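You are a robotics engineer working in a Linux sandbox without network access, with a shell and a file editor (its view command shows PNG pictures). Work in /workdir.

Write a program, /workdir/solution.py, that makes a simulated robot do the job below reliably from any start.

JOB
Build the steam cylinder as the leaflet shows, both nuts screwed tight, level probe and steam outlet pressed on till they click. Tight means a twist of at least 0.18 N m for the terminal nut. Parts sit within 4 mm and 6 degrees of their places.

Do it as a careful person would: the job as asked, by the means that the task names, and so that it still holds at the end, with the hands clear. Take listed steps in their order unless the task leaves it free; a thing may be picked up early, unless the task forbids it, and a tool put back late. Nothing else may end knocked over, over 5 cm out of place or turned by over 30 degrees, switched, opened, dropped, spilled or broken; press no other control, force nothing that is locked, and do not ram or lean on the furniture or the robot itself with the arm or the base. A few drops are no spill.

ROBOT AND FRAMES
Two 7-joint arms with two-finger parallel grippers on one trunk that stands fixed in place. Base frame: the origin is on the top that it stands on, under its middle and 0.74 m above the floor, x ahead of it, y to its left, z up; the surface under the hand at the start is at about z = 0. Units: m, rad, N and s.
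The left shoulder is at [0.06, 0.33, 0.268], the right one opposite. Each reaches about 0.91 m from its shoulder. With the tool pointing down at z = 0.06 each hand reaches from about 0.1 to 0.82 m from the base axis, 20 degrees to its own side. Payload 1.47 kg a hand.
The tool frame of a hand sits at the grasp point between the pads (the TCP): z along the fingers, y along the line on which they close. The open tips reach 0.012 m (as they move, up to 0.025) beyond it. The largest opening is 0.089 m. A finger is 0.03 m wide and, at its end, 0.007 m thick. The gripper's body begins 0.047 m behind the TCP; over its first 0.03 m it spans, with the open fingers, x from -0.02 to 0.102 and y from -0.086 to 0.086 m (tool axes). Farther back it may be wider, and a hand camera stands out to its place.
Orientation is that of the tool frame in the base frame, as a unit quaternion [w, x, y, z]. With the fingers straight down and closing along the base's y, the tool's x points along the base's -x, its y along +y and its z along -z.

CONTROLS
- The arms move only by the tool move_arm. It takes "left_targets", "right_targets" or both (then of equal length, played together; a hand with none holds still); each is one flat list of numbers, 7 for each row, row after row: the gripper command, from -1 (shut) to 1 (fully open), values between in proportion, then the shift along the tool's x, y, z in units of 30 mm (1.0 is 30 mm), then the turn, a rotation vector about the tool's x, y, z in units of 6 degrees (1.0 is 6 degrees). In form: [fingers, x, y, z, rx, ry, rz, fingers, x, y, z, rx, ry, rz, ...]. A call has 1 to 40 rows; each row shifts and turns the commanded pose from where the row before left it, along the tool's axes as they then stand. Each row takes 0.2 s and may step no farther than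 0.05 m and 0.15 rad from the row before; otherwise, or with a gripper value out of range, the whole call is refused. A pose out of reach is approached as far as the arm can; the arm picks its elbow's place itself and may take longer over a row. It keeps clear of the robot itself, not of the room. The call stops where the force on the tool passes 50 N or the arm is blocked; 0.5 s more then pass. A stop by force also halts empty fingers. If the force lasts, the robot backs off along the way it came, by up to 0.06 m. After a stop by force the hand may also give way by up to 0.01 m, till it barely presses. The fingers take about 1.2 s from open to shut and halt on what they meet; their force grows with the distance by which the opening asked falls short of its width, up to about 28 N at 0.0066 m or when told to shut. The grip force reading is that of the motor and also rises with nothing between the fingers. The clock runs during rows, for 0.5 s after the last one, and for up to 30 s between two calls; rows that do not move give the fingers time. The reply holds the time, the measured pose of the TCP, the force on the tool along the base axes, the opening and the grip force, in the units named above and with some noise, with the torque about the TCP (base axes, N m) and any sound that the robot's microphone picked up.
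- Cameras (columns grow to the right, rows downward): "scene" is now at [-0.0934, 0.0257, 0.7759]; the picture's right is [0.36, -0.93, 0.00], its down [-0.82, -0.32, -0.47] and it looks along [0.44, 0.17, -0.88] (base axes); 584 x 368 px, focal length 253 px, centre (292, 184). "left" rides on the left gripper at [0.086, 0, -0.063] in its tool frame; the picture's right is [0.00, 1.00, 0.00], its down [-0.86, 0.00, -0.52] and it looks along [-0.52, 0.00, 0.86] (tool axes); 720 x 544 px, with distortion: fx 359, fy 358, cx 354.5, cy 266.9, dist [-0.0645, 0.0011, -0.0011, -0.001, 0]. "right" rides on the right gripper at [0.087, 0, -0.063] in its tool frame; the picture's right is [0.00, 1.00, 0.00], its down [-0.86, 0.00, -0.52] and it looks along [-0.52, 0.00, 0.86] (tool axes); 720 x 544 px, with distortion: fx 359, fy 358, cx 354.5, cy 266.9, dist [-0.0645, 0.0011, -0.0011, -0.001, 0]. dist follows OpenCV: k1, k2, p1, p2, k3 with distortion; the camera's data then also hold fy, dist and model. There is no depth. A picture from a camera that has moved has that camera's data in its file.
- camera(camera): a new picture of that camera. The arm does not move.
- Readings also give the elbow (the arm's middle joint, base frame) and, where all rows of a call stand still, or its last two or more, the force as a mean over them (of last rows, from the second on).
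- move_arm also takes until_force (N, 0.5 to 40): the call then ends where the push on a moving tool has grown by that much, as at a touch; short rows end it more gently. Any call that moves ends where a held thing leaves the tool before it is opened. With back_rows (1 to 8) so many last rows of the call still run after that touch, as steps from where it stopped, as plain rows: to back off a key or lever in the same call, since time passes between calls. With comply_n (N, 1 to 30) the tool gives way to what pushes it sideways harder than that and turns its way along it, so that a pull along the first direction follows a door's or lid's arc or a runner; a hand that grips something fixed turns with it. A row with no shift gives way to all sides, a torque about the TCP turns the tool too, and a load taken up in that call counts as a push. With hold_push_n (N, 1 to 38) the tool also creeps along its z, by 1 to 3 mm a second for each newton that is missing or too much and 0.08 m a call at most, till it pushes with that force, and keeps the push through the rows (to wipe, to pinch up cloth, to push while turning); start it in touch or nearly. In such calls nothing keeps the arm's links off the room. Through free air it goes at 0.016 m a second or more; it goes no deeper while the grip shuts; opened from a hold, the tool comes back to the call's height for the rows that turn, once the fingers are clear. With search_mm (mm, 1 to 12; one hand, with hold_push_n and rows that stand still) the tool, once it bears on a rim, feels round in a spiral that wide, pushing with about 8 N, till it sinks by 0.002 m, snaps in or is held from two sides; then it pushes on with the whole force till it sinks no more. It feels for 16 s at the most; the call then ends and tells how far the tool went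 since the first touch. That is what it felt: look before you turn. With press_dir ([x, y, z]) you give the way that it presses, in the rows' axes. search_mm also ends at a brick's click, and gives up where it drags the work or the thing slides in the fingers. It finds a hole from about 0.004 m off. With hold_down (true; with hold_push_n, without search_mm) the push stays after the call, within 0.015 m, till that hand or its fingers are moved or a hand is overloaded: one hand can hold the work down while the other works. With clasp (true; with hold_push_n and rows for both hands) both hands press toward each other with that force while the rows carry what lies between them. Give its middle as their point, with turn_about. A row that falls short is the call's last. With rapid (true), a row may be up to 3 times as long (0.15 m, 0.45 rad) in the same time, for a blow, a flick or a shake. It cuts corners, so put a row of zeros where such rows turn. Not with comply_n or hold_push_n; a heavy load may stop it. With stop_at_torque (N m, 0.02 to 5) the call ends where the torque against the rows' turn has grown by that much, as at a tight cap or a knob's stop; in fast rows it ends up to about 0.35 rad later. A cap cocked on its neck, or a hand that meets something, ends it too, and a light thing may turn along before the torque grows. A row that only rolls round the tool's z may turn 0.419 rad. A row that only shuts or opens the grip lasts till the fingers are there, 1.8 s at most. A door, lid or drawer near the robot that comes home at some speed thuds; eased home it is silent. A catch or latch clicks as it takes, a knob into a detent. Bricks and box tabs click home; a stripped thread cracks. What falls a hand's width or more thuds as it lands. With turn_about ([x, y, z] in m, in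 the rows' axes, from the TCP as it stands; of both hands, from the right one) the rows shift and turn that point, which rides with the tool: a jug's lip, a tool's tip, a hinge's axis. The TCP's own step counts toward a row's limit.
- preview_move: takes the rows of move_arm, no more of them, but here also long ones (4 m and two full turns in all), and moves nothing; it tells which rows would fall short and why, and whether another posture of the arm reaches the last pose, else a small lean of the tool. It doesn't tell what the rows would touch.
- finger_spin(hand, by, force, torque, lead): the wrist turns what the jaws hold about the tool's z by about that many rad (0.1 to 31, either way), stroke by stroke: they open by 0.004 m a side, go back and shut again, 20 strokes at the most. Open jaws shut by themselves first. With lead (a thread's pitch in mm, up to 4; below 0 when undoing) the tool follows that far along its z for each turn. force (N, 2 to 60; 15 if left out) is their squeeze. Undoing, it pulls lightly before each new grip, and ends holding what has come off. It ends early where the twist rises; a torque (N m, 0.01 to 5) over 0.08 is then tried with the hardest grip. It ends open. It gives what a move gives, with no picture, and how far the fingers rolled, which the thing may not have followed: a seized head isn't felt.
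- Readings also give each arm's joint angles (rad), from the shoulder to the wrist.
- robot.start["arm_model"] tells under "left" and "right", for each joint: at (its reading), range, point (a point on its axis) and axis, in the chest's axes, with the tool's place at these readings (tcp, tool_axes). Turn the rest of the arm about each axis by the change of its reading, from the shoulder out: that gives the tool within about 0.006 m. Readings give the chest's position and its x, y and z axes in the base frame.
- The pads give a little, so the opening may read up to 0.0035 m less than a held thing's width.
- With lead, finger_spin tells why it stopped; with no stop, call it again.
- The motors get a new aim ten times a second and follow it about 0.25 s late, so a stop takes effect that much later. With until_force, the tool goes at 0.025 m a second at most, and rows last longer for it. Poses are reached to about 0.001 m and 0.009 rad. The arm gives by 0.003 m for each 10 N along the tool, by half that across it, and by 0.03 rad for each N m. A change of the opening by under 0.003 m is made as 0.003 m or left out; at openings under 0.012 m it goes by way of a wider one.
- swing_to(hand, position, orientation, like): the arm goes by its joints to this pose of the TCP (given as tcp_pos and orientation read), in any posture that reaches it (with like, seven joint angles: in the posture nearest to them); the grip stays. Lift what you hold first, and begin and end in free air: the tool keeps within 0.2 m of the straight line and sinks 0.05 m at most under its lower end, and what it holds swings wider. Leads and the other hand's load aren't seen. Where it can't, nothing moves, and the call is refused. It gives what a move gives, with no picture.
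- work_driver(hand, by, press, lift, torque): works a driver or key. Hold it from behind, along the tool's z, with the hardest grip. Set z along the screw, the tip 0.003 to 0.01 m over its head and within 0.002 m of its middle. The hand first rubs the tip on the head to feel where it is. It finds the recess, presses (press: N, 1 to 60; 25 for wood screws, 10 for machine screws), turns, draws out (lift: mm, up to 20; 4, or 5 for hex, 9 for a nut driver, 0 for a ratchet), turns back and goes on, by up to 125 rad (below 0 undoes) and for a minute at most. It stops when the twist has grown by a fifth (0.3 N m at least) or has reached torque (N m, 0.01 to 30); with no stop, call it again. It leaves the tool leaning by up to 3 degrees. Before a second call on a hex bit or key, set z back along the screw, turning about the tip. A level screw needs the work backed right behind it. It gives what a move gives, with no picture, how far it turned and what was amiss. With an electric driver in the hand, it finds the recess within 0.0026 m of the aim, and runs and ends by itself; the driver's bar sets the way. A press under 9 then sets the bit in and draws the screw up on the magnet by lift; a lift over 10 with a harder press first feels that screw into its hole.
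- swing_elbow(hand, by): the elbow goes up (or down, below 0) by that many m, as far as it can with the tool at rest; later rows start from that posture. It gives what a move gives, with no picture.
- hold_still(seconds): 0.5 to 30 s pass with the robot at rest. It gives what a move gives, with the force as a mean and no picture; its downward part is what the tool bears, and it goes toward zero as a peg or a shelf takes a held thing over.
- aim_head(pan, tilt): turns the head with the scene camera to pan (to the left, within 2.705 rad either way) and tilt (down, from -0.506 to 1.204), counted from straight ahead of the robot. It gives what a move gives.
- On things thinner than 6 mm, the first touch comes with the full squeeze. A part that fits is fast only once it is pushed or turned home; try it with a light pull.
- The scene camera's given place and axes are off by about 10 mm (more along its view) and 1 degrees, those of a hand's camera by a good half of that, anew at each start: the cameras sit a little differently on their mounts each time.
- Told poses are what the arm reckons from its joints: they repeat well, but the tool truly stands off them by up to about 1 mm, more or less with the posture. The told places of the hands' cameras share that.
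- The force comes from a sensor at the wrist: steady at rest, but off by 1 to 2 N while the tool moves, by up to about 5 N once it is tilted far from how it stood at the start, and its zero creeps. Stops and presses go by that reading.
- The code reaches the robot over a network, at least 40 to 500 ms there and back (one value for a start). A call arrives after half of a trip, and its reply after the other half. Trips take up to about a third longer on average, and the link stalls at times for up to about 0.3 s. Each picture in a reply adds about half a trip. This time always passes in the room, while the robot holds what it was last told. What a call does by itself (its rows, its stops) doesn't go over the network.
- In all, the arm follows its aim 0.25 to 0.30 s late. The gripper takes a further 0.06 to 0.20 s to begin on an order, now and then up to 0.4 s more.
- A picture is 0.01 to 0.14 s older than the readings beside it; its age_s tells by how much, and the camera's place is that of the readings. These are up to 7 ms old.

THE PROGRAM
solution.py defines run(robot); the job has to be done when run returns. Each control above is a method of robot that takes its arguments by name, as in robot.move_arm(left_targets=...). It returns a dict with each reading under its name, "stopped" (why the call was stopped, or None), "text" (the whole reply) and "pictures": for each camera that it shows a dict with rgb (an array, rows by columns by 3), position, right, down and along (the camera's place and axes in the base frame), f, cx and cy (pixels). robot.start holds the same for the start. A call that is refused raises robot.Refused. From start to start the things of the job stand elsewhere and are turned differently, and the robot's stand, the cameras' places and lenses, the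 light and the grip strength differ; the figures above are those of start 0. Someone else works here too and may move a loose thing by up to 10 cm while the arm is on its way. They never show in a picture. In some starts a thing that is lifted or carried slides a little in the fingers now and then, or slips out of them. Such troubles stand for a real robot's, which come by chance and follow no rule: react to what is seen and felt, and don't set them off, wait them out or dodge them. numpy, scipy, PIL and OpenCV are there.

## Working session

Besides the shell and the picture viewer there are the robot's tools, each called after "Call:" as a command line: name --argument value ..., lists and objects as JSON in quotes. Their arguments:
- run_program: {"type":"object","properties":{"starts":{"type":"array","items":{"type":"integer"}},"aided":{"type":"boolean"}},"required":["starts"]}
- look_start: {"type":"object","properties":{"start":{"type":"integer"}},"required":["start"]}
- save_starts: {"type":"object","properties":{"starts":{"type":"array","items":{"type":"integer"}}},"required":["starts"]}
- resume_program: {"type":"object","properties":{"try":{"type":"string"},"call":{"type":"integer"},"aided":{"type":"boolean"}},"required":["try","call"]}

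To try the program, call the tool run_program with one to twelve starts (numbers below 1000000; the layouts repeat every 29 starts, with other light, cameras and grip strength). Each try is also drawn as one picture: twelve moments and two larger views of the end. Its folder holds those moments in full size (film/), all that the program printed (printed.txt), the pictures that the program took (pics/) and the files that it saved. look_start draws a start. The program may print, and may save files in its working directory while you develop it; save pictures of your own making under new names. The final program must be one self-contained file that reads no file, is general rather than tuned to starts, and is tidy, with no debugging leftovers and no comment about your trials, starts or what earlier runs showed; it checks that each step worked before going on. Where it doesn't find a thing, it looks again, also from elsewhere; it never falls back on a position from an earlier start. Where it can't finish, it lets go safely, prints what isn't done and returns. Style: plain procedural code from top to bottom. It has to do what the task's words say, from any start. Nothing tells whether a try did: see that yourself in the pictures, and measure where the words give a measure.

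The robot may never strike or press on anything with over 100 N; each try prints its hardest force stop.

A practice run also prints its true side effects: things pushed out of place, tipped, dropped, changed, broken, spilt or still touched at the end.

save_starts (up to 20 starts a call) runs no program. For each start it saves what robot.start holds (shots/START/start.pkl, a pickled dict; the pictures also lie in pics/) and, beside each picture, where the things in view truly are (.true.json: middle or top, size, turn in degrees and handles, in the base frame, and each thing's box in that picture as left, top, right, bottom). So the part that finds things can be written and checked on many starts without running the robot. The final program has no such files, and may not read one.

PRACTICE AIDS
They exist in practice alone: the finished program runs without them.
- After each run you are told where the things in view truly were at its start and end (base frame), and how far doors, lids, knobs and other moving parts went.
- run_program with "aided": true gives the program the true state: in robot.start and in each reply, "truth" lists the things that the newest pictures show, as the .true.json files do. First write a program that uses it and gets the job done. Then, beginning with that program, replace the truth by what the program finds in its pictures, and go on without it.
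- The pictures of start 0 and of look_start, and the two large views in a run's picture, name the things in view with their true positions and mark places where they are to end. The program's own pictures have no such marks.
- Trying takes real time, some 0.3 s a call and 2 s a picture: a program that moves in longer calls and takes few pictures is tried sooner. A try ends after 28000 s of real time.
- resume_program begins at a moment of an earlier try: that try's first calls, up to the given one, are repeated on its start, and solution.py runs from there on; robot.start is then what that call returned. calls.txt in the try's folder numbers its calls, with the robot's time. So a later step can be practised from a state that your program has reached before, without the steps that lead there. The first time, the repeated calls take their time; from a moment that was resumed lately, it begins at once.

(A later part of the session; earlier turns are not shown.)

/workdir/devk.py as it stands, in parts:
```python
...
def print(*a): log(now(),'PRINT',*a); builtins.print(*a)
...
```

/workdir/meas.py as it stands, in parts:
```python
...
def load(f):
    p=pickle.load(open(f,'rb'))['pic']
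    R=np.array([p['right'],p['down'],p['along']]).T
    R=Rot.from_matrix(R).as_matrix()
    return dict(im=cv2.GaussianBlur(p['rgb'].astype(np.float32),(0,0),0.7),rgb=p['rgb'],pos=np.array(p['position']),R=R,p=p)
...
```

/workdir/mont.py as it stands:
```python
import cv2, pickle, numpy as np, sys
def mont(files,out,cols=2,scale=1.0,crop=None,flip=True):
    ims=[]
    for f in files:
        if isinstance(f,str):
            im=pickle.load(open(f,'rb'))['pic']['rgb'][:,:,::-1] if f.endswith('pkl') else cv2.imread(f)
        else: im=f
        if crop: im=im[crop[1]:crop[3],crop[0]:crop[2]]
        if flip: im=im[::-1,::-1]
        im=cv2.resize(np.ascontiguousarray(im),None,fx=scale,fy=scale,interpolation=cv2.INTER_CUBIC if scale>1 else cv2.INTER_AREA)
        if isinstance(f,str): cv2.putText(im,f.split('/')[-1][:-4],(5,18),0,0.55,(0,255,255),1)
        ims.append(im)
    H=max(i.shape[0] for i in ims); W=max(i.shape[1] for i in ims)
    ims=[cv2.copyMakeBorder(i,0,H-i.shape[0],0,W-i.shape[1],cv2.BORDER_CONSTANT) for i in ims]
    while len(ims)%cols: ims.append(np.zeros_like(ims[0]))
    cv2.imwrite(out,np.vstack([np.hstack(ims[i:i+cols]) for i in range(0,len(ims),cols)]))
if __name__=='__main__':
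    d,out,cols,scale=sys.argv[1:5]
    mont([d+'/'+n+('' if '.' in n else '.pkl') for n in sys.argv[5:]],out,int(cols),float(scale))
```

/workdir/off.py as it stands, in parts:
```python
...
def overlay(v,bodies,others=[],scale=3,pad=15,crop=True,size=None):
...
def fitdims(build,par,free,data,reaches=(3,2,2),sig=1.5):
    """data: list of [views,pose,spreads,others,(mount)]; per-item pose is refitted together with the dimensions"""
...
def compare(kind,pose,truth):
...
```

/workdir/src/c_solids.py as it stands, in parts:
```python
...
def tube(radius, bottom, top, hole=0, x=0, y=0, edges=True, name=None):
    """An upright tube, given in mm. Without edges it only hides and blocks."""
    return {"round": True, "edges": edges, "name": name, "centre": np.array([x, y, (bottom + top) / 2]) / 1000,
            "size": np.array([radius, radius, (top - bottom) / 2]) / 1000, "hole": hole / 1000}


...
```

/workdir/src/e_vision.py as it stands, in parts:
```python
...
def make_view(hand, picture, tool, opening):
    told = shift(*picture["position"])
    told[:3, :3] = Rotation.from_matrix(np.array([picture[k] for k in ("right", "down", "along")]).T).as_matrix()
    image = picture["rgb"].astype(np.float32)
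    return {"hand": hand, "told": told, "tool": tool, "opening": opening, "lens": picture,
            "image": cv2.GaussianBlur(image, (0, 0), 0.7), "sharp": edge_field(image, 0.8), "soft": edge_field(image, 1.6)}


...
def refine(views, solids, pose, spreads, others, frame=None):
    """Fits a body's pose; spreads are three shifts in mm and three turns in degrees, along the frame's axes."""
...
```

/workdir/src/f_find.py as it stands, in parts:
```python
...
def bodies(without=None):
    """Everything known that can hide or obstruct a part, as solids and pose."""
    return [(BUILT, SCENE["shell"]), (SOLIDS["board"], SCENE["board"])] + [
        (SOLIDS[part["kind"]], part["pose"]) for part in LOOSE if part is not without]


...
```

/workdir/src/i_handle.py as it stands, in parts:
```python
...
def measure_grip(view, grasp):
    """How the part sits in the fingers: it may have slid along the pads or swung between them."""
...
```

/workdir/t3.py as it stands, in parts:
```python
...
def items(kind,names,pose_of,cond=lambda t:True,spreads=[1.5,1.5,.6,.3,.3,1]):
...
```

```bash
cd /workdir; cut -c1-260 runs/019_start0/log.txt | head -70; cut -c1-260 runs/019_start2/log.txt | head -60
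```

```text
  30.4    3 #22 cal left 0.64 [355.3, 181.0, 0.0] 0.0 [1.9, -6.0, 4.3]
  71.5    5 #45 cal right 0.65 [356.6, 181.3, 0.0] 0.1 [-2.7, 8.6, 11.9]
  71.5    5 #45   leads electrode ['0.33 [431.9, 18.6, 113.9]', '0.31 [431.9, -46.7, 113.4]']
  93.5    5 #54   identify v13,14 0.43 electrode [430.3, 19.3, 92.2] t1.6 h90 ERR [0.3, 1.3, 0.2] true t1 y-90
 116.6    6 #63   identify v15,16 0.42 electrode [431.7, -45.6, 92.4] t2.0 h91 ERR [1.7, 1.4, 0.4] true t1 y-90
 116.6   17 #63   leads probe ['0.34 [187.6, -68.5, 19.6]']
 162.5   18 #72   identify v17,18 0.42 probe [197.9, -81.3, 19.8] t90.0 h132 ERR [0.9, 0.7, -0.2] true t90 y41
 162.5   21 #72 stock 12 of 12 e[430, 19] t2 e[432, -46] t2 s[459, -157] t0 l[440, 371] t0 g[270, 372] t0 b[225, 181] t0 o[206, -145] t101 p[186, -69] t90 w[321, 22] t0 w[321, -38] t0 n[280, -27] t0 n[197, 82] t0
 162.5   21 #72 STEP 0 strainer
 199.4   21 #81   identify v19,20 0.59 strainer [459.0, -157.2, 65.9] t0.1 h0 ERR [2.0, 0.8, -0.1] true t0 y125
 199.4   22 #81   grasp right y-152 l0 [458.9, -157.3, 125.8] w 0.0128 open 0.0268 pad [0.0, 0.0, 14.9]
 216.0   22 #86   follow v21 0.65 d [-0.2, -0.2, -0.0] strainer [458.8, -157.4, 65.9] t0.1 h0 ERR [1.8, 0.6, -0.1] true t0 y125
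 246.4   22 #93   grip v22 0.43 d [-5.3, 1.2, 2.9] [0.2, 1.7, -2.2] w 0.013 strainer [355.8, 177.3, 116.9] t1.8 h-118 ERR [-0.2, -2.7, -4.1] true t0 y157
 248.7   22 #95   grip v23 0.45 d [2.2, 0.4, -1.8] [-0.1, -1.1, -0.6] w 0.013 strainer [357.8, 181.8, 121.3] t0.9 h-119 ERR [0.8, -1.2, -1.7] true t2 y155
 248.7   22 #95   review v23 [356.4, 180.6, 0.1] 0.2  [[0.355, 0.18, 0.081]]
 254.7   22 #97   sink True dz -1.8 F [-0.4, -0.2, 0.6]
 279.9   22 #107   follow v24,25 0.52 d [-1.0, 1.0, -0.4] strainer [355.4, 181.6, 77.7] t0.1 h0 ERR [0.4, 0.6, -0.3] true t0 y155
 279.9   22 #107   review v24,25 [355.2, 181.1, 0.1] 0.0 p[0.1, 0.4] [[0.355, 0.18, 0.081]]
 279.9   22 #107 STEP 1 electrode
 298.4   23 #115   identify v26,27 0.44 electrode [430.3, 19.4, 92.2] t1.7 h91 ERR [0.3, 1.4, 0.2] true t1 y-90
 298.4   23 #115   grasp left y-269 l0 [430.4, 17.5, 161.8] w 0.0057 open 0.0197 pad [0.0, 0.0, 4.6]
 312.1   23 #120   follow v28 0.52 d [-0.1, 0.1, 0.2] electrode [430.2, 19.6, 92.4] t1.7 h90 ERR [0.2, 1.6, 0.4] true t1 y-90
 341.3   23 #128   grip v29 0.48 d [-3.5, -0.1, -0.7] [0.3, 3.1, 0.3] w 0.0058 electrode [355.6, 229.3, 155.1] t3.1 h90 ERR [0.6, 1.3, 1.1] true t0 y-91
 341.3   23 #128   review v29 [355.2, 181.0, 0.0] 0.1 p[0.3, 0.3] [[0.355, 0.18, 0.081]]
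     367.5   23 #134 move_ l {'hold_push_n': 8, 'search_mm': 4} p [357.8, 224.0, 174.7] y-269 l2 q [18, -25, 3, 150, -1, 57, -68] F [0.0, 10.3, 7.9] w 0.0058 the left tool went since the first touch: [0.0022, -0.0029, 0.0005]
 368.9   23 #135   sink True dz 1.2 F [-0.2, 2.6, -0.5]
 386.4   24 #144   follow v30,31 0.40 d [0.6, -4.0, 1.3] electrode [355.5, 227.1, 105.4] t0.4 h87 ERR [-0.5, 0.1, 1.4] true t2 y-90
 386.4   24 #144   review v30,31 [355.9, 180.1, -0.0] 0.1 p[0.4, 0.4] c[0.0, 47.5] s[0.0, 46.4] [[0.356, 0.179, 0.081]]
 386.4   24 #144 STEP 2 electrode
 408.5   24 #153   identify v32,33 0.42 electrode [431.6, -45.7, 92.3] t2.0 h91 ERR [1.6, 1.3, 0.3] true t1 y-90
 408.5   24 #153   grasp right y-89 l0 [431.7, -47.9, 161.8] w 0.0057 open 0.0197 pad [0.0, 0.0, 4.6]
 422.5   24 #158   follow v34 0.46 d [0.4, -1.8, 0.2] electrode [432.0, -47.4, 92.4] t2.0 h90 ERR [2.0, -0.4, 0.4] true t1 y-90
 450.6   25 #165   grip v35 0.42 d [-0.6, 0.2, 0.8] [-0.6, 1.7, -0.4] w 0.0058 electrode [356.8, 132.3, 153.3] t2.0 h-90 ERR [0.8, 0.3, -1.7] true t0 y-91
 450.6   25 #165   review v35 [356.8, 180.6, 0.1] 0.2 p[0.3, 0.2] c[0.0, 47.5] s[0.0, 46.4] [[0.356, 0.179, 0.081]]
 460.5   25 #170   sink True dz -0.5 F [-1.3, -0.6, 3.2]
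 479.2   25 #179   follow v36,37 0.44 d [-0.8, 1.4, 1.2] electrode [356.0, 131.6, 105.3] t1.0 h89 ERR [0.0, 1.6, 1.3] true t1 y-90
 479.2   25 #179   review v36,37 [355.8, 180.8, -0.1] -0.0 p[0.3, 0.4] c[-0.0, 47.6] s[0.4, 45.8] c[0.4, -49.0] s[0.5, -48.2] [[0.356, 0.179, 0.081]]
 479.2   25 #179 STEP 3 bar
 508.5   26 #188   identify v38,39 0.66 bar [226.4, 181.1, 28.1] t0.0 h0 ERR [1.4, 1.1, 1.1] true t0 y-90
 508.5   29 #188   grasp left y-270 l25 [226.5, 125.7, 49.0] w 0.026 open 0.0400 pad [0.0, 0.0, 19.8]
 532.6   29 #194   follow v40 0.69 d [-0.9, -1.2, 0.4] bar [225.5, 180.0, 28.5] t0.0 h0 ERR [0.5, -0.0, 1.5] true t0 y-90
 542.5   29 #200   lay down at [447.4, -177.2, 12.0] t0
 567.0   29 #204   grip v41 0.55 d [2.2, 0.5, 1.3] [-0.0, 0.0, -0.0] w 0.0259 bar [448.0, -175.6, 49.2] t0.3 h-180 ERR [0.0, 1.4, 0.2] true t0 y90
 617.1   30 #216   identify v42,43 0.69 bar [448.7, -176.7, 18.2] t0.1 h-0 ERR [1.7, 1.3, 1.2] true t0 y90
 617.1   30 #216   grasp right y-90 l0 [448.8, -176.7, 39.6] w 0.026 open 0.0400 pad [0.0, 0.0, 21.3]
 623.0   30 #219   follow v44 0.60 d [-0.1, -0.2, -0.1] bar [448.6, -176.9, 18.1] t0.2 h-0 ERR [1.6, 1.1, 1.1] true t0 y90
 650.7   30 #229   grip v45 0.47 d [0.6, 1.3, 1.4] [0.2, 0.5, -0.1] w 0.0259 bar [357.0, 180.7, 210.5] t0.5 h180 ERR [1.0, 0.7, 1.5] true t0 y90
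 650.7   30 #229   review v45 [357.1, 180.4, 0.1] 0.1 p[0.3, 0.4] c[-0.0, 47.6] s[0.4, 45.8] c[0.4, -49.0] s[0.5, -48.2] [[0.356, 0.179, 0.081]]
 661.3   30 #234   sink True dz -0.5 F [-0.4, -0.3, 0.3]
 664.3   30 #236   sink True dz -0.7 F [-0.2, -0.2, 0.2]
 668.5   30 #238   sink True dz 0.9 F [-1.0, 0.0, 2.9]
Traceback (most recent call last):
  File "/workdir/devk.py", line 61, in run
    try: run0(robot)
         ~~~~^^^^^^^
  File "/workdir/src/j_build.py", line 168, in run
    do_step(STEPS[done])
    ~~~~~~~^^^^^^^^^^^^^
  File "/workdir/devk.py", line 18, in g
    r=f(*a,**k)
  File "/workdir/src/j_build.py", line 153, in do_step
    part, views = find_seated(step, LET_GO[kind] if kind in ("nut", "probe", "outlet") else 0)
                  ~~~~~~~~~~~^^^^^^^^^^^^^^^^^^^^^^^^^^^^^^^^^^^^^^^^^^^^^^^^^^^^^^^^^^^^^^^^^
  File "/workdir/src/j_build.py", line 71, in find_seated
    score, pose = follow(views, SOLIDS[kind], SCENE["shell"] @ expected, 0.005, (1.5, 1.5, 1.5, 2, 2, 2), bodies())
                  ~~~~~~^^^^^^^^^^^^^^^^^^^^^^^^^^^^^^^^^^^^^^^^^^^^^^^^^^^^^^^^^^^^^^^^^^^^^^^^^^^^^^^^^^^^^^^^^^^
  File "/workdir/devk.py", line 18, in g
    r=f(*a,**k)
  File "/workdir/src/e_vision.py", line 169, in follow
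    return refine(views, solids, scan(views, solids, pose, span, others)[1], spreads, others)
```

```bash
cd /workdir; cat >> off.py <<'EOF'
def W(d,n,state=True):
    """view n of a dev run, with the program's state at that time"""
    if not d.startswith('/') and not d.startswith('runs'): d=glob.glob('/workdir/runs/%s_start%s'%tuple(d.split('.')))[0]
    p=pickle.load(open('%s/v%03d.pkl'%(d,n),'rb')); v=make_view(p['hand'],p['pic'],p['tool'],p['w']); v['truth']=p['truth']; v['n']=n
    if state:
        m,w,sc,b,lo,he=p['state']; MOUNT.update(m); WHITE.update(w); SCENE.update(sc); BUILT[:]=b; LOOSE[:]=lo; HELD.clear(); HELD.update(he)
    return v
def label(im,t): cv2.putText(im,str(t),(3,14),0,.5,(0,255,255),1); return im
EOF
cat > t12.py <<'EOF'
exec(open('off.py').read())
ims=[]
for d,n in (('019.0',22),('019.2',20),('019.0',29),('019.2',29),('019.2',37),('019.0',45)):
    v=W(d,n); g=HELD[v['hand']]
    gr=measure_grip(v,g)
    ims.append(label(overlay(v,[(SOLIDS[g['kind']],v['tool']@gr)],size=480,pad=40),'%s %d'%(d,n)))
mont(ims,'v/a.png',3,flip=False)
EOF
python3 t12.py
```

```text
(no output)
```

View /workdir/v/a.png

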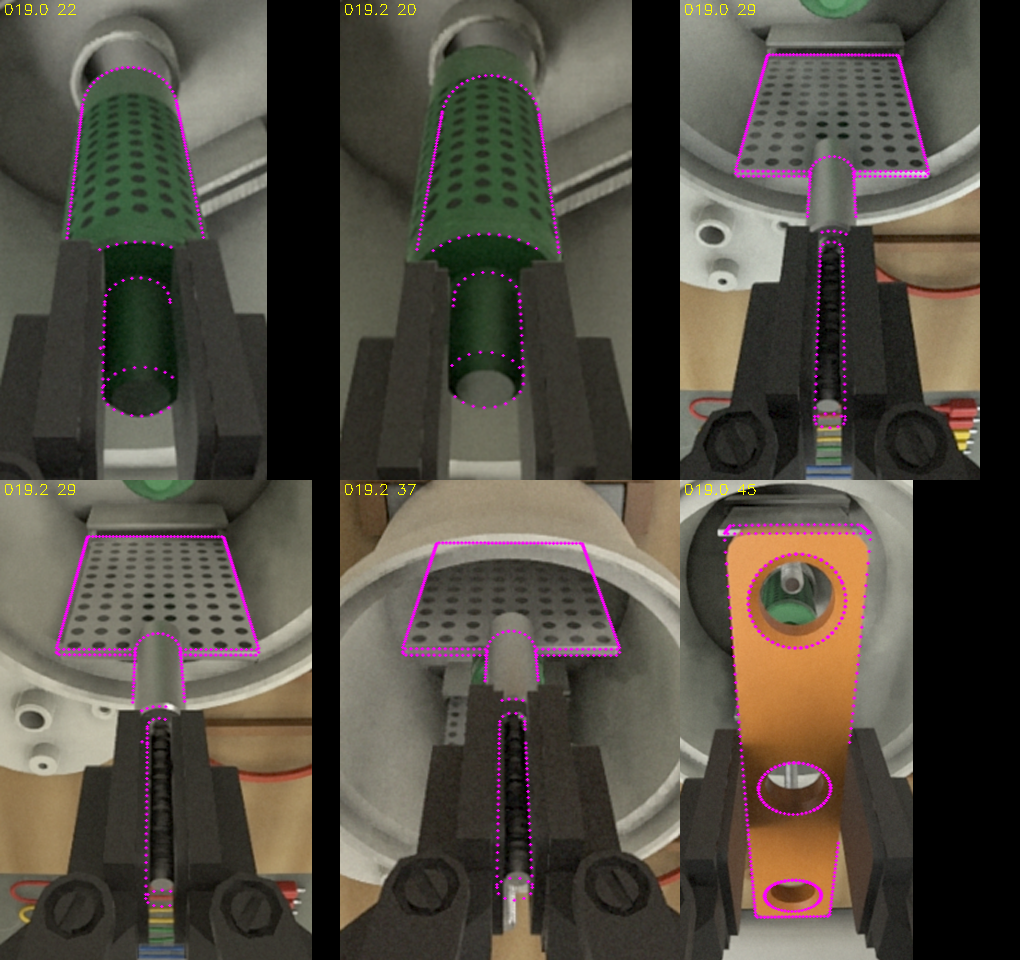

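```bash
cd /workdir; cat > t12.py <<'EOF'
exec(open('off.py').read())
ims=[]
for d,n in (('019.0',22),('019.2',20),('019.0',29),('019.2',29),('019.2',37),('019.0',35)):
    v=W(d,n); g=HELD[v['hand']]
    print(compare(g['kind'],v['tool']@g['grip'],v['truth'])[0])
    ims.append(label(overlay(v,[(SOLIDS[g['kind']],v['tool']@g['grip'])],bodies(),size=640,pad=25),'%s %d'%(d,n)))
mont(ims,'v/a.png',3,flip=False)
EOF
python3 t12.py
```

```text
strainer e[0.9, 1.3, -1.2] tilt 0/0 dyaw 0.0
strainer e[-1.7, -1.7, 2.4] tilt 0/0 dyaw 0.0
electrode e[0.1, 1.3, 0.4] tilt 0/0 dyaw 1.1
electrode e[-0.7, 1.3, 0.9] tilt 0/0 dyaw 0.0
electrode e[0.3, -1.4, 0.1] tilt 0/0 dyaw -0.5
electrode e[-0.1, -0.9, -0.9] tilt 0/0 dyaw 0.8
```

View /workdir/v/a.png

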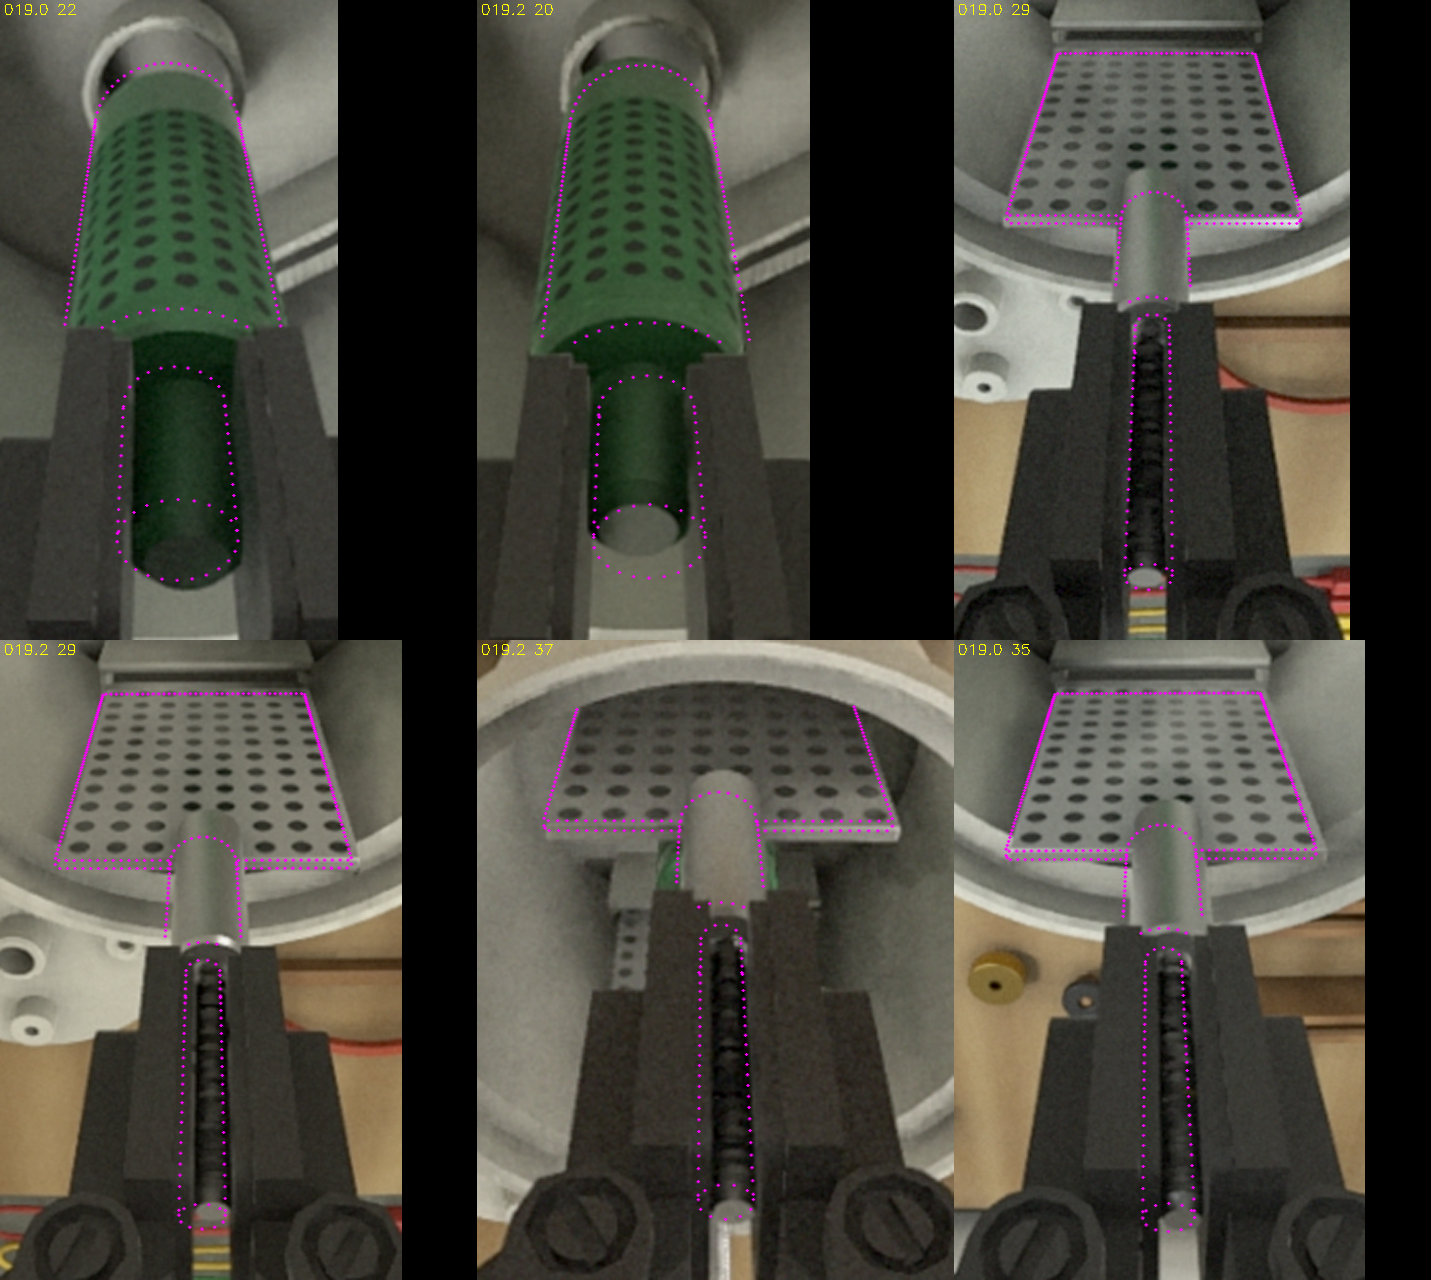

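```bash
cd /workdir; sed -n 74,101p runs/019_start2/calls.log | cut -c1-200; cat runs/019_start2/calls.txt | sed -n 95,105p | cut -c1-200; ls -la --time-style=full-iso runs/019_start2/v0{01,20,40,60,80}.pkl runs/019_start0/v0{01,20,40}.pkl; python3 -c "
import pickle
p=pickle.load(open('runs/019_start2/v020.pkl','rb')); print([t for t in p['truth'] if 'strainer' in t['name']]); print(p['tool']); print({k:v for k,v in p['pic'].items() if k!='rgb'})"
```

```text
 147.4   20 #74 move_ r {'until_force': 15} p [395.4, -123.2, 285.1] y-225 l-0 q [32, -16, -1, 124, 0, 72, 77] F [0.2, 0.0, 0.0] w 0.0888 
 149.8   20 #75 swing r  p [395.5, -123.0, 284.8] y-147 l-0 q [32, -16, -1, 124, 0, 72, -1] F [0.0, 0.6, -0.3] w 0.0888 
 151.8   20 #76 move_ r  p [395.5, -122.9, 284.8] y-147 l-0 q [32, -16, -1, 124, 0, 72, -1] F [0.0, 0.2, -0.3] w 0.0264 
 157.0   20 #77 move_ r {'until_force': 8} p [395.7, -123.0, 172.0] y-147 l-0 q [32, -10, 0, 138, 0, 52, -1] F [0.1, 0.0, 0.1] w 0.0264 
 157.0   20 #78 camera right
 158.6   20 #79 move_ r {'until_force': 8} p [395.5, -123.0, 162.3] y-147 l-0 q [32, -9, 0, 139, 0, 51, -1] F [0.1, 0.2, -0.3] w 0.0264 
 161.7   20 #80 move_ r {'until_force': 4} p [394.9, -123.2, 127.4] y-147 l-0 q [32, -6, 0, 141, 0, 44, -1] F [0.1, 0.4, 0.1] w 0.0264 
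 162.5   20 #81 move_ r  p [396.1, -122.7, 127.5] y-147 l-0 q [32, -6, 0, 141, 0, 44, -1] F [0.2, -0.1, -0.1] w 0.0264 
 163.4   20 #82 move_ r  p [396.0, -122.7, 127.5] y-147 l-0 q [32, -6, 0, 141, 0, 44, -1] F [0.2, -0.1, -0.4] w 0.0264 
 164.2   20 #83 move_ r  p [396.0, -122.7, 127.5] y-147 l-0 q [32, -6, 0, 141, 0, 44, -1] F [0.0, 0.0, -0.3] w 0.0264 
 165.7   20 #84 move_ r  p [394.9, -123.1, 127.4] y-147 l-0 q [32, -6, 0, 142, 0, 44, -1] F [0.1, 0.1, -0.3] w 0.0128 
 176.4   20 #85 move_ r {'until_force': 15} p [395.0, -123.2, 375.3] y-147 l-0 q [30, -16, 1, 109, 0, 87, -2] F [0.2, 0.3, -1.3] w 0.0128 
 179.1   20 #86 swing r  p [353.6, 179.4, 373.9] y-120 l0 q [58, 28, 4, 56, -1, 97, 1] F [0.3, 0.2, -0.4] w 0.0128 
 188.5   20 #87 move_ r {'until_force': 8} p [353.5, 180.4, 179.3] y-120 l0 q [58, 25, 2, 91, -1, 64, 1] F [0.0, 0.5, -1.0] w 0.0128 
 188.5   20 #88 camera right
 197.7   20 #89 move_ r {'until_force': 15} p [353.5, 180.1, 378.9] y-120 l0 q [58, 28, 3, 54, -1, 98, 1] F [0.8, 0.2, -0.4] w 0.0128 
 198.8   20 #90 swing r  p [355.6, 180.9, 379.7] y-119 l-4 q [60, 23, -1, 63, 2, 91, -2] F [0.4, -0.3, -0.9] w 0.0128 
 207.3   20 #91 move_ r {'until_force': 8} p [354.4, 180.1, 184.7] y-119 l-4 q [59, 22, 1, 96, 1, 58, -2] F [0.5, 0.6, -0.5] w 0.0128 
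 207.3   20 #92 camera right
 209.1   20 #93 move_ r {'until_force': 8} p [354.4, 179.8, 167.4] y-119 l-4 q [59, 23, 1, 98, 1, 54, -3] F [0.3, 0.2, -0.6] w 0.0128 
 210.0   20 #94 move_ r  p [355.4, 179.7, 166.1] y-119 l-4 q [58, 23, 1, 98, 1, 55, -3] F [0.2, 0.2, -0.6] w 0.0128 
 210.8   20 #95 move_ r  p [355.1, 180.6, 166.2] y-119 l-4 q [59, 23, 1, 98, 1, 55, -2] F [0.5, 0.5, -0.6] w 0.0128 
 211.8   20 #96 move_ r  p [356.3, 180.8, 166.7] y-119 l-4 q [58, 23, 1, 98, 1, 55, -3] F [0.7, 0.2, -0.7] w 0.0128 
 213.7   20 #97 move_ r {'until_force': 5} p [356.2, 181.2, 160.0] y-119 l-4 q [58, 24, 1, 98, 1, 54, -3] F [0.2, 0.4, -0.2] w 0.0128 stopped in row 6 (right hand): TOUCH
 231.0   20 #98 move_ r {'hold_push_n': 8, 'search_mm': 4} p [355.5, 180.0, 158.8] y-119 l-5 q [58, 23, 2, 100, 1, 52, -1] F [1.0, 1.0, 6.4] w 0.0128 the right tool went since the first touch: [-0.000
 232.3   20 #99 move_ r {'until_force': 5} p [354.7, 178.7, 158.7] y-119 l-5 q [57, 23, 2, 100, 1, 53, -2] F [0.6, 0.9, -0.3] w 0.0128 stopped in row 4 (right hand): TOUCH
 233.9   20 #100 move_ r {'until_force': 15} p [354.3, 178.7, 177.4] y-119 l-4 q [58, 22, 2, 98, 1, 56, -1] F [0.7, 0.6, -0.7] w 0.0128 
 242.7   20 #101 move_ r {'until_force': 15} p [355.3, 178.8, 380.9] y-119 l-4 q [57, 22, 4, 64, 0, 90, 0] F [0.4, 0.3, -1.0] w 0.0128 
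95 123.2 s swing_to
96 123.3 s preview_move
97 128.4 s move_arm
98 128.5 s camera
99 128.7 s preview_move
100 133.8 s move_arm
101 136.4 s swing_to
102 136.4 s preview_move
103 141.5 s move_arm
104 141.6 s camera
105 142.4 s preview_move
-rw-r--r-- 1 agent agent 1179595 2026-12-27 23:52:53.476322005 +0000 runs/019_start0/v001.pkl
-rw-r--r-- 1 agent agent 1182209 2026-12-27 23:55:03.470909454 +0000 runs/019_start0/v020.pkl
-rw-r--r-- 1 agent agent 1182768 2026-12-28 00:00:19.934987617 +0000 runs/019_start0/v040.pkl
-rw-r--r-- 1 agent agent 1179595 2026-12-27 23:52:53.397517213 +0000 runs/019_start2/v001.pkl
-rw-r--r-- 1 agent agent 1182332 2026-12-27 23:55:12.243237339 +0000 runs/019_start2/v020.pkl
-rw-r--r-- 1 agent agent 1180728 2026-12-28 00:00:31.909536553 +0000 runs/019_start2/v040.pkl
-rw-r--r-- 1 agent agent 1180728 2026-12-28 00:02:40.476637280 +0000 runs/019_start2/v060.pkl
-rw-r--r-- 1 agent agent 1182060 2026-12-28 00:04:32.996957911 +0000 runs/019_start2/v080.pkl
[{'name': 'tall strainer', 'centre': [0.355, 0.182, 0.117], 'size': [0.03, 0.03, 0.108], 'yaw': -39.0, 'tilt': 0, 'foot_top_z': [0.063, 0.171]}]
[[ 0.499972    0.86603464 -0.00346414  0.3535    ]
 [ 0.86603464 -0.49998    -0.00200008  0.1804    ]
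 [-0.00346414 -0.00200008 -0.999992    0.1793    ]
 [ 0.          0.          0.          1.        ]]
{'position': array([0.3954, 0.2554, 0.2418]), 'right': array([ 0.8656, -0.5008, -0.0015]), 'down': array([-0.4272, -0.7399,  0.5197]), 'along': array([-0.2614, -0.4492, -0.8544]), 'f': 359.0, 'cx': 354.5, 'cy': 266.9, 'fy': 358.0, 'dist': array([-0.0645,  0.0011, -0.0011, -0.001 ,  0.    ]), 'model': 'radial', 'age_s': 0.047}
```

```bash
cd /workdir; cat > t12.py <<'EOF'
exec(open('off.py').read())
ims=[]
for d,ns,kind in (('019.0',(19,20,21),'strainer'),('019.0',(26,27,28),'electrode')):
    vs=[W(d,n) for n in ns]
    part=min((p for p in LOOSE if p['kind']==kind),key=lambda p:np.linalg.norm(p['pose'][:2,3]-vs[-1]['tool'][:2,3]))
    s,pose=refine(vs,SOLIDS[kind],part['pose'],(1,1,1,1,1,1),bodies(part)); print(s,compare(kind,pose,vs[0]['truth']))
    for v in vs: ims.append(label(overlay(v,[(SOLIDS[kind],pose)],bodies(part),size=560,pad=12),v['n']))
mont(ims,'v/a.png',3,flip=False)
EOF
python3 t12.py
```

```text
0.6004337424949241 ('strainer e[2.0, 0.8, 0.0] tilt 0/0 dyaw 0.0', False)
0.45845811436434425 ('electrode e[0.2, 1.5, 0.6] tilt 2/1 dyaw 0.4', np.False_)
```

View /workdir/v/a.png

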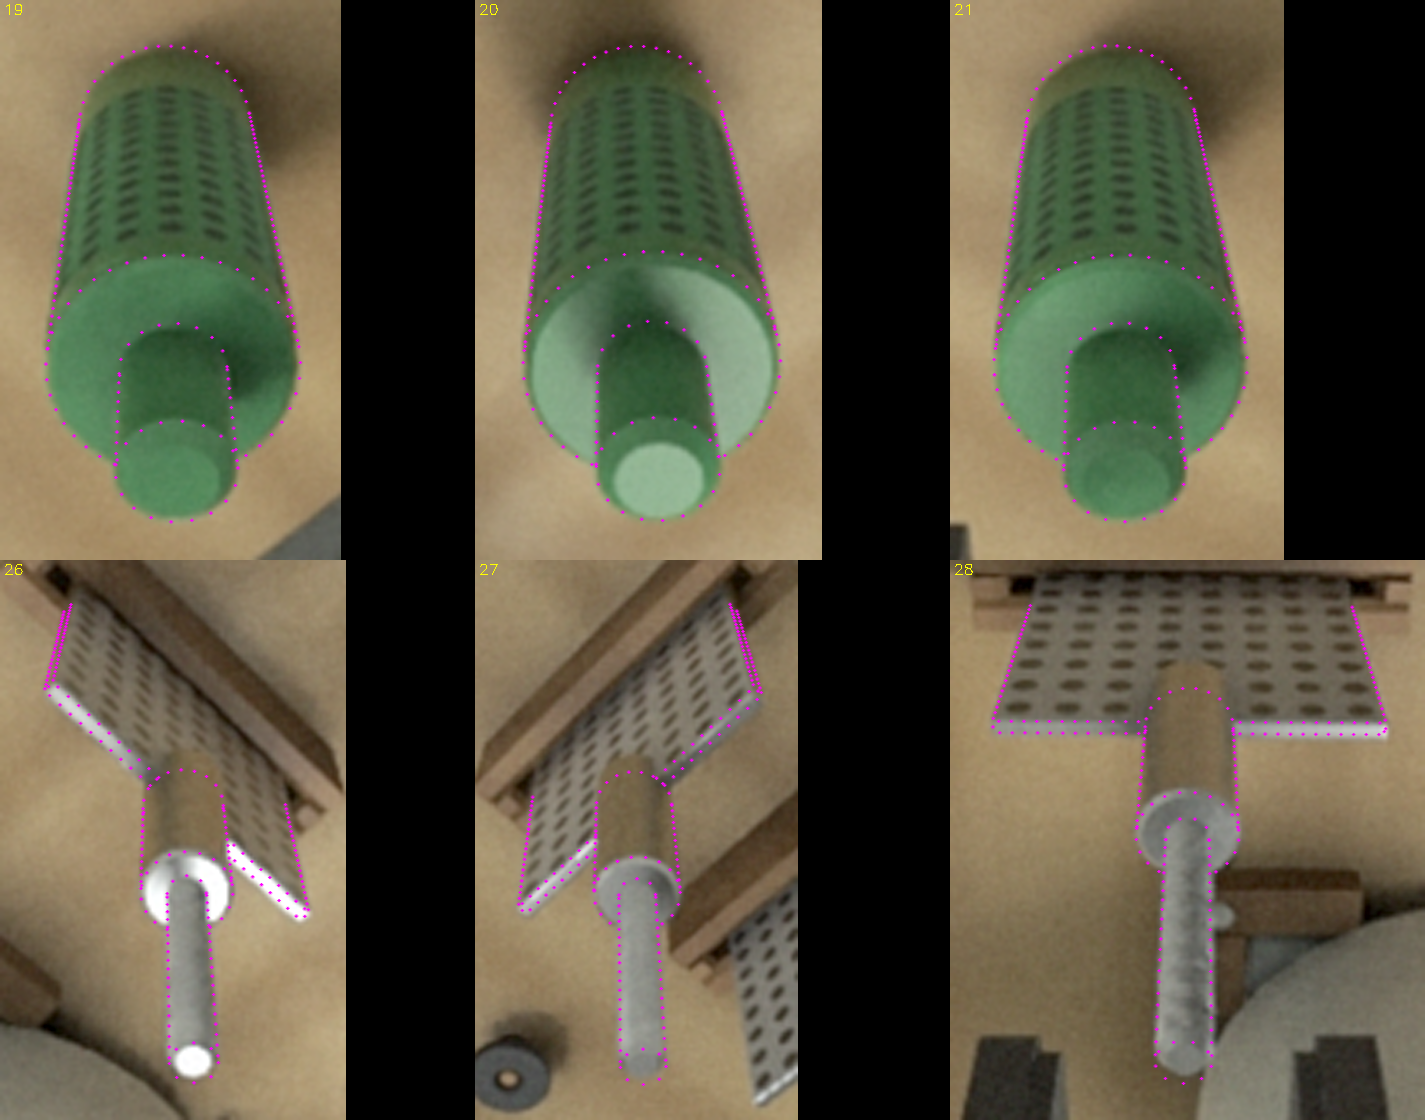

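```bash
cd /workdir; cat > t13.py <<'EOF'
exec(open('off.py').read())
def data(kind,sets):
    out=[]
    for d,ns in sets:
        vs=[W(d,n) for n in ns]
        part=min((p for p in LOOSE if p['kind']==kind),key=lambda p:np.linalg.norm(p['pose'][:2,3]-vs[-1]['tool'][:2,3]))
        pose=part['pose'].copy(); pose[2,3]=.012
        out.append([vs,pose,(1,1,.002,.3,.3,1),[(list(s),p) for s,p in bodies(part)],dict(MOUNT)])
    return out
D=data('strainer',[('019.0',(19,20,21)),('019.2',(17,18,19))])
fitdims(lambda p:[tube(p['R'],p['b'],p['s']),tube(p['r'],p['s'],p['t']),tube(p['rt'],p['T']-.1,p['T'])],dict(R=15.1,b=2,s=85.5,r=6.4,t=105,rt=4.8,T=108),['R','b','s','r','t','rt','T'],D)
D=data('electrode',[('019.0',(26,27,28)),('019.0',(32,33,34)),('019.2',(26,27,28)),('019.2',(34,35,36))])
fitdims(lambda p:[tube(p['R'],p['b'],p['s']),tube(p['r'],p['s'],p['t']),tube(p['rt'],p['T']-.1,p['T']),box(-p['h'],p['h'],-p['w'],p['w'],0,p['p'])],dict(R=6.7,b=80,s=117,r=2.85,t=158,rt=2.2,T=160,h=1,w=30,p=86),['R','b','s','r','t','rt','T','h','w','p'],D)
EOF
python3 t13.py
```

```text
score 0.65 {'R': (15.08, 0.02), 'b': (3.15, 0.36), 's': (86.03, 0.11), 'r': (6.35, 0.03), 't': (106.7, 0.12), 'rt': (4.55, 0.04), 'T': (109.16, 0.1)}
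score 0.45 {'R': (6.62, 0.03), 'b': (78.91, 0.34), 's': (117.65, 0.13), 'r': (2.83, 0.03), 't': (159.04, 0.24), 'rt': (2.04, 0.04), 'T': (160.71, 0.09), 'h': (1.16, 0.03), 'w': (29.89, 0.04), 'p': (87.01, 0.1)}
```

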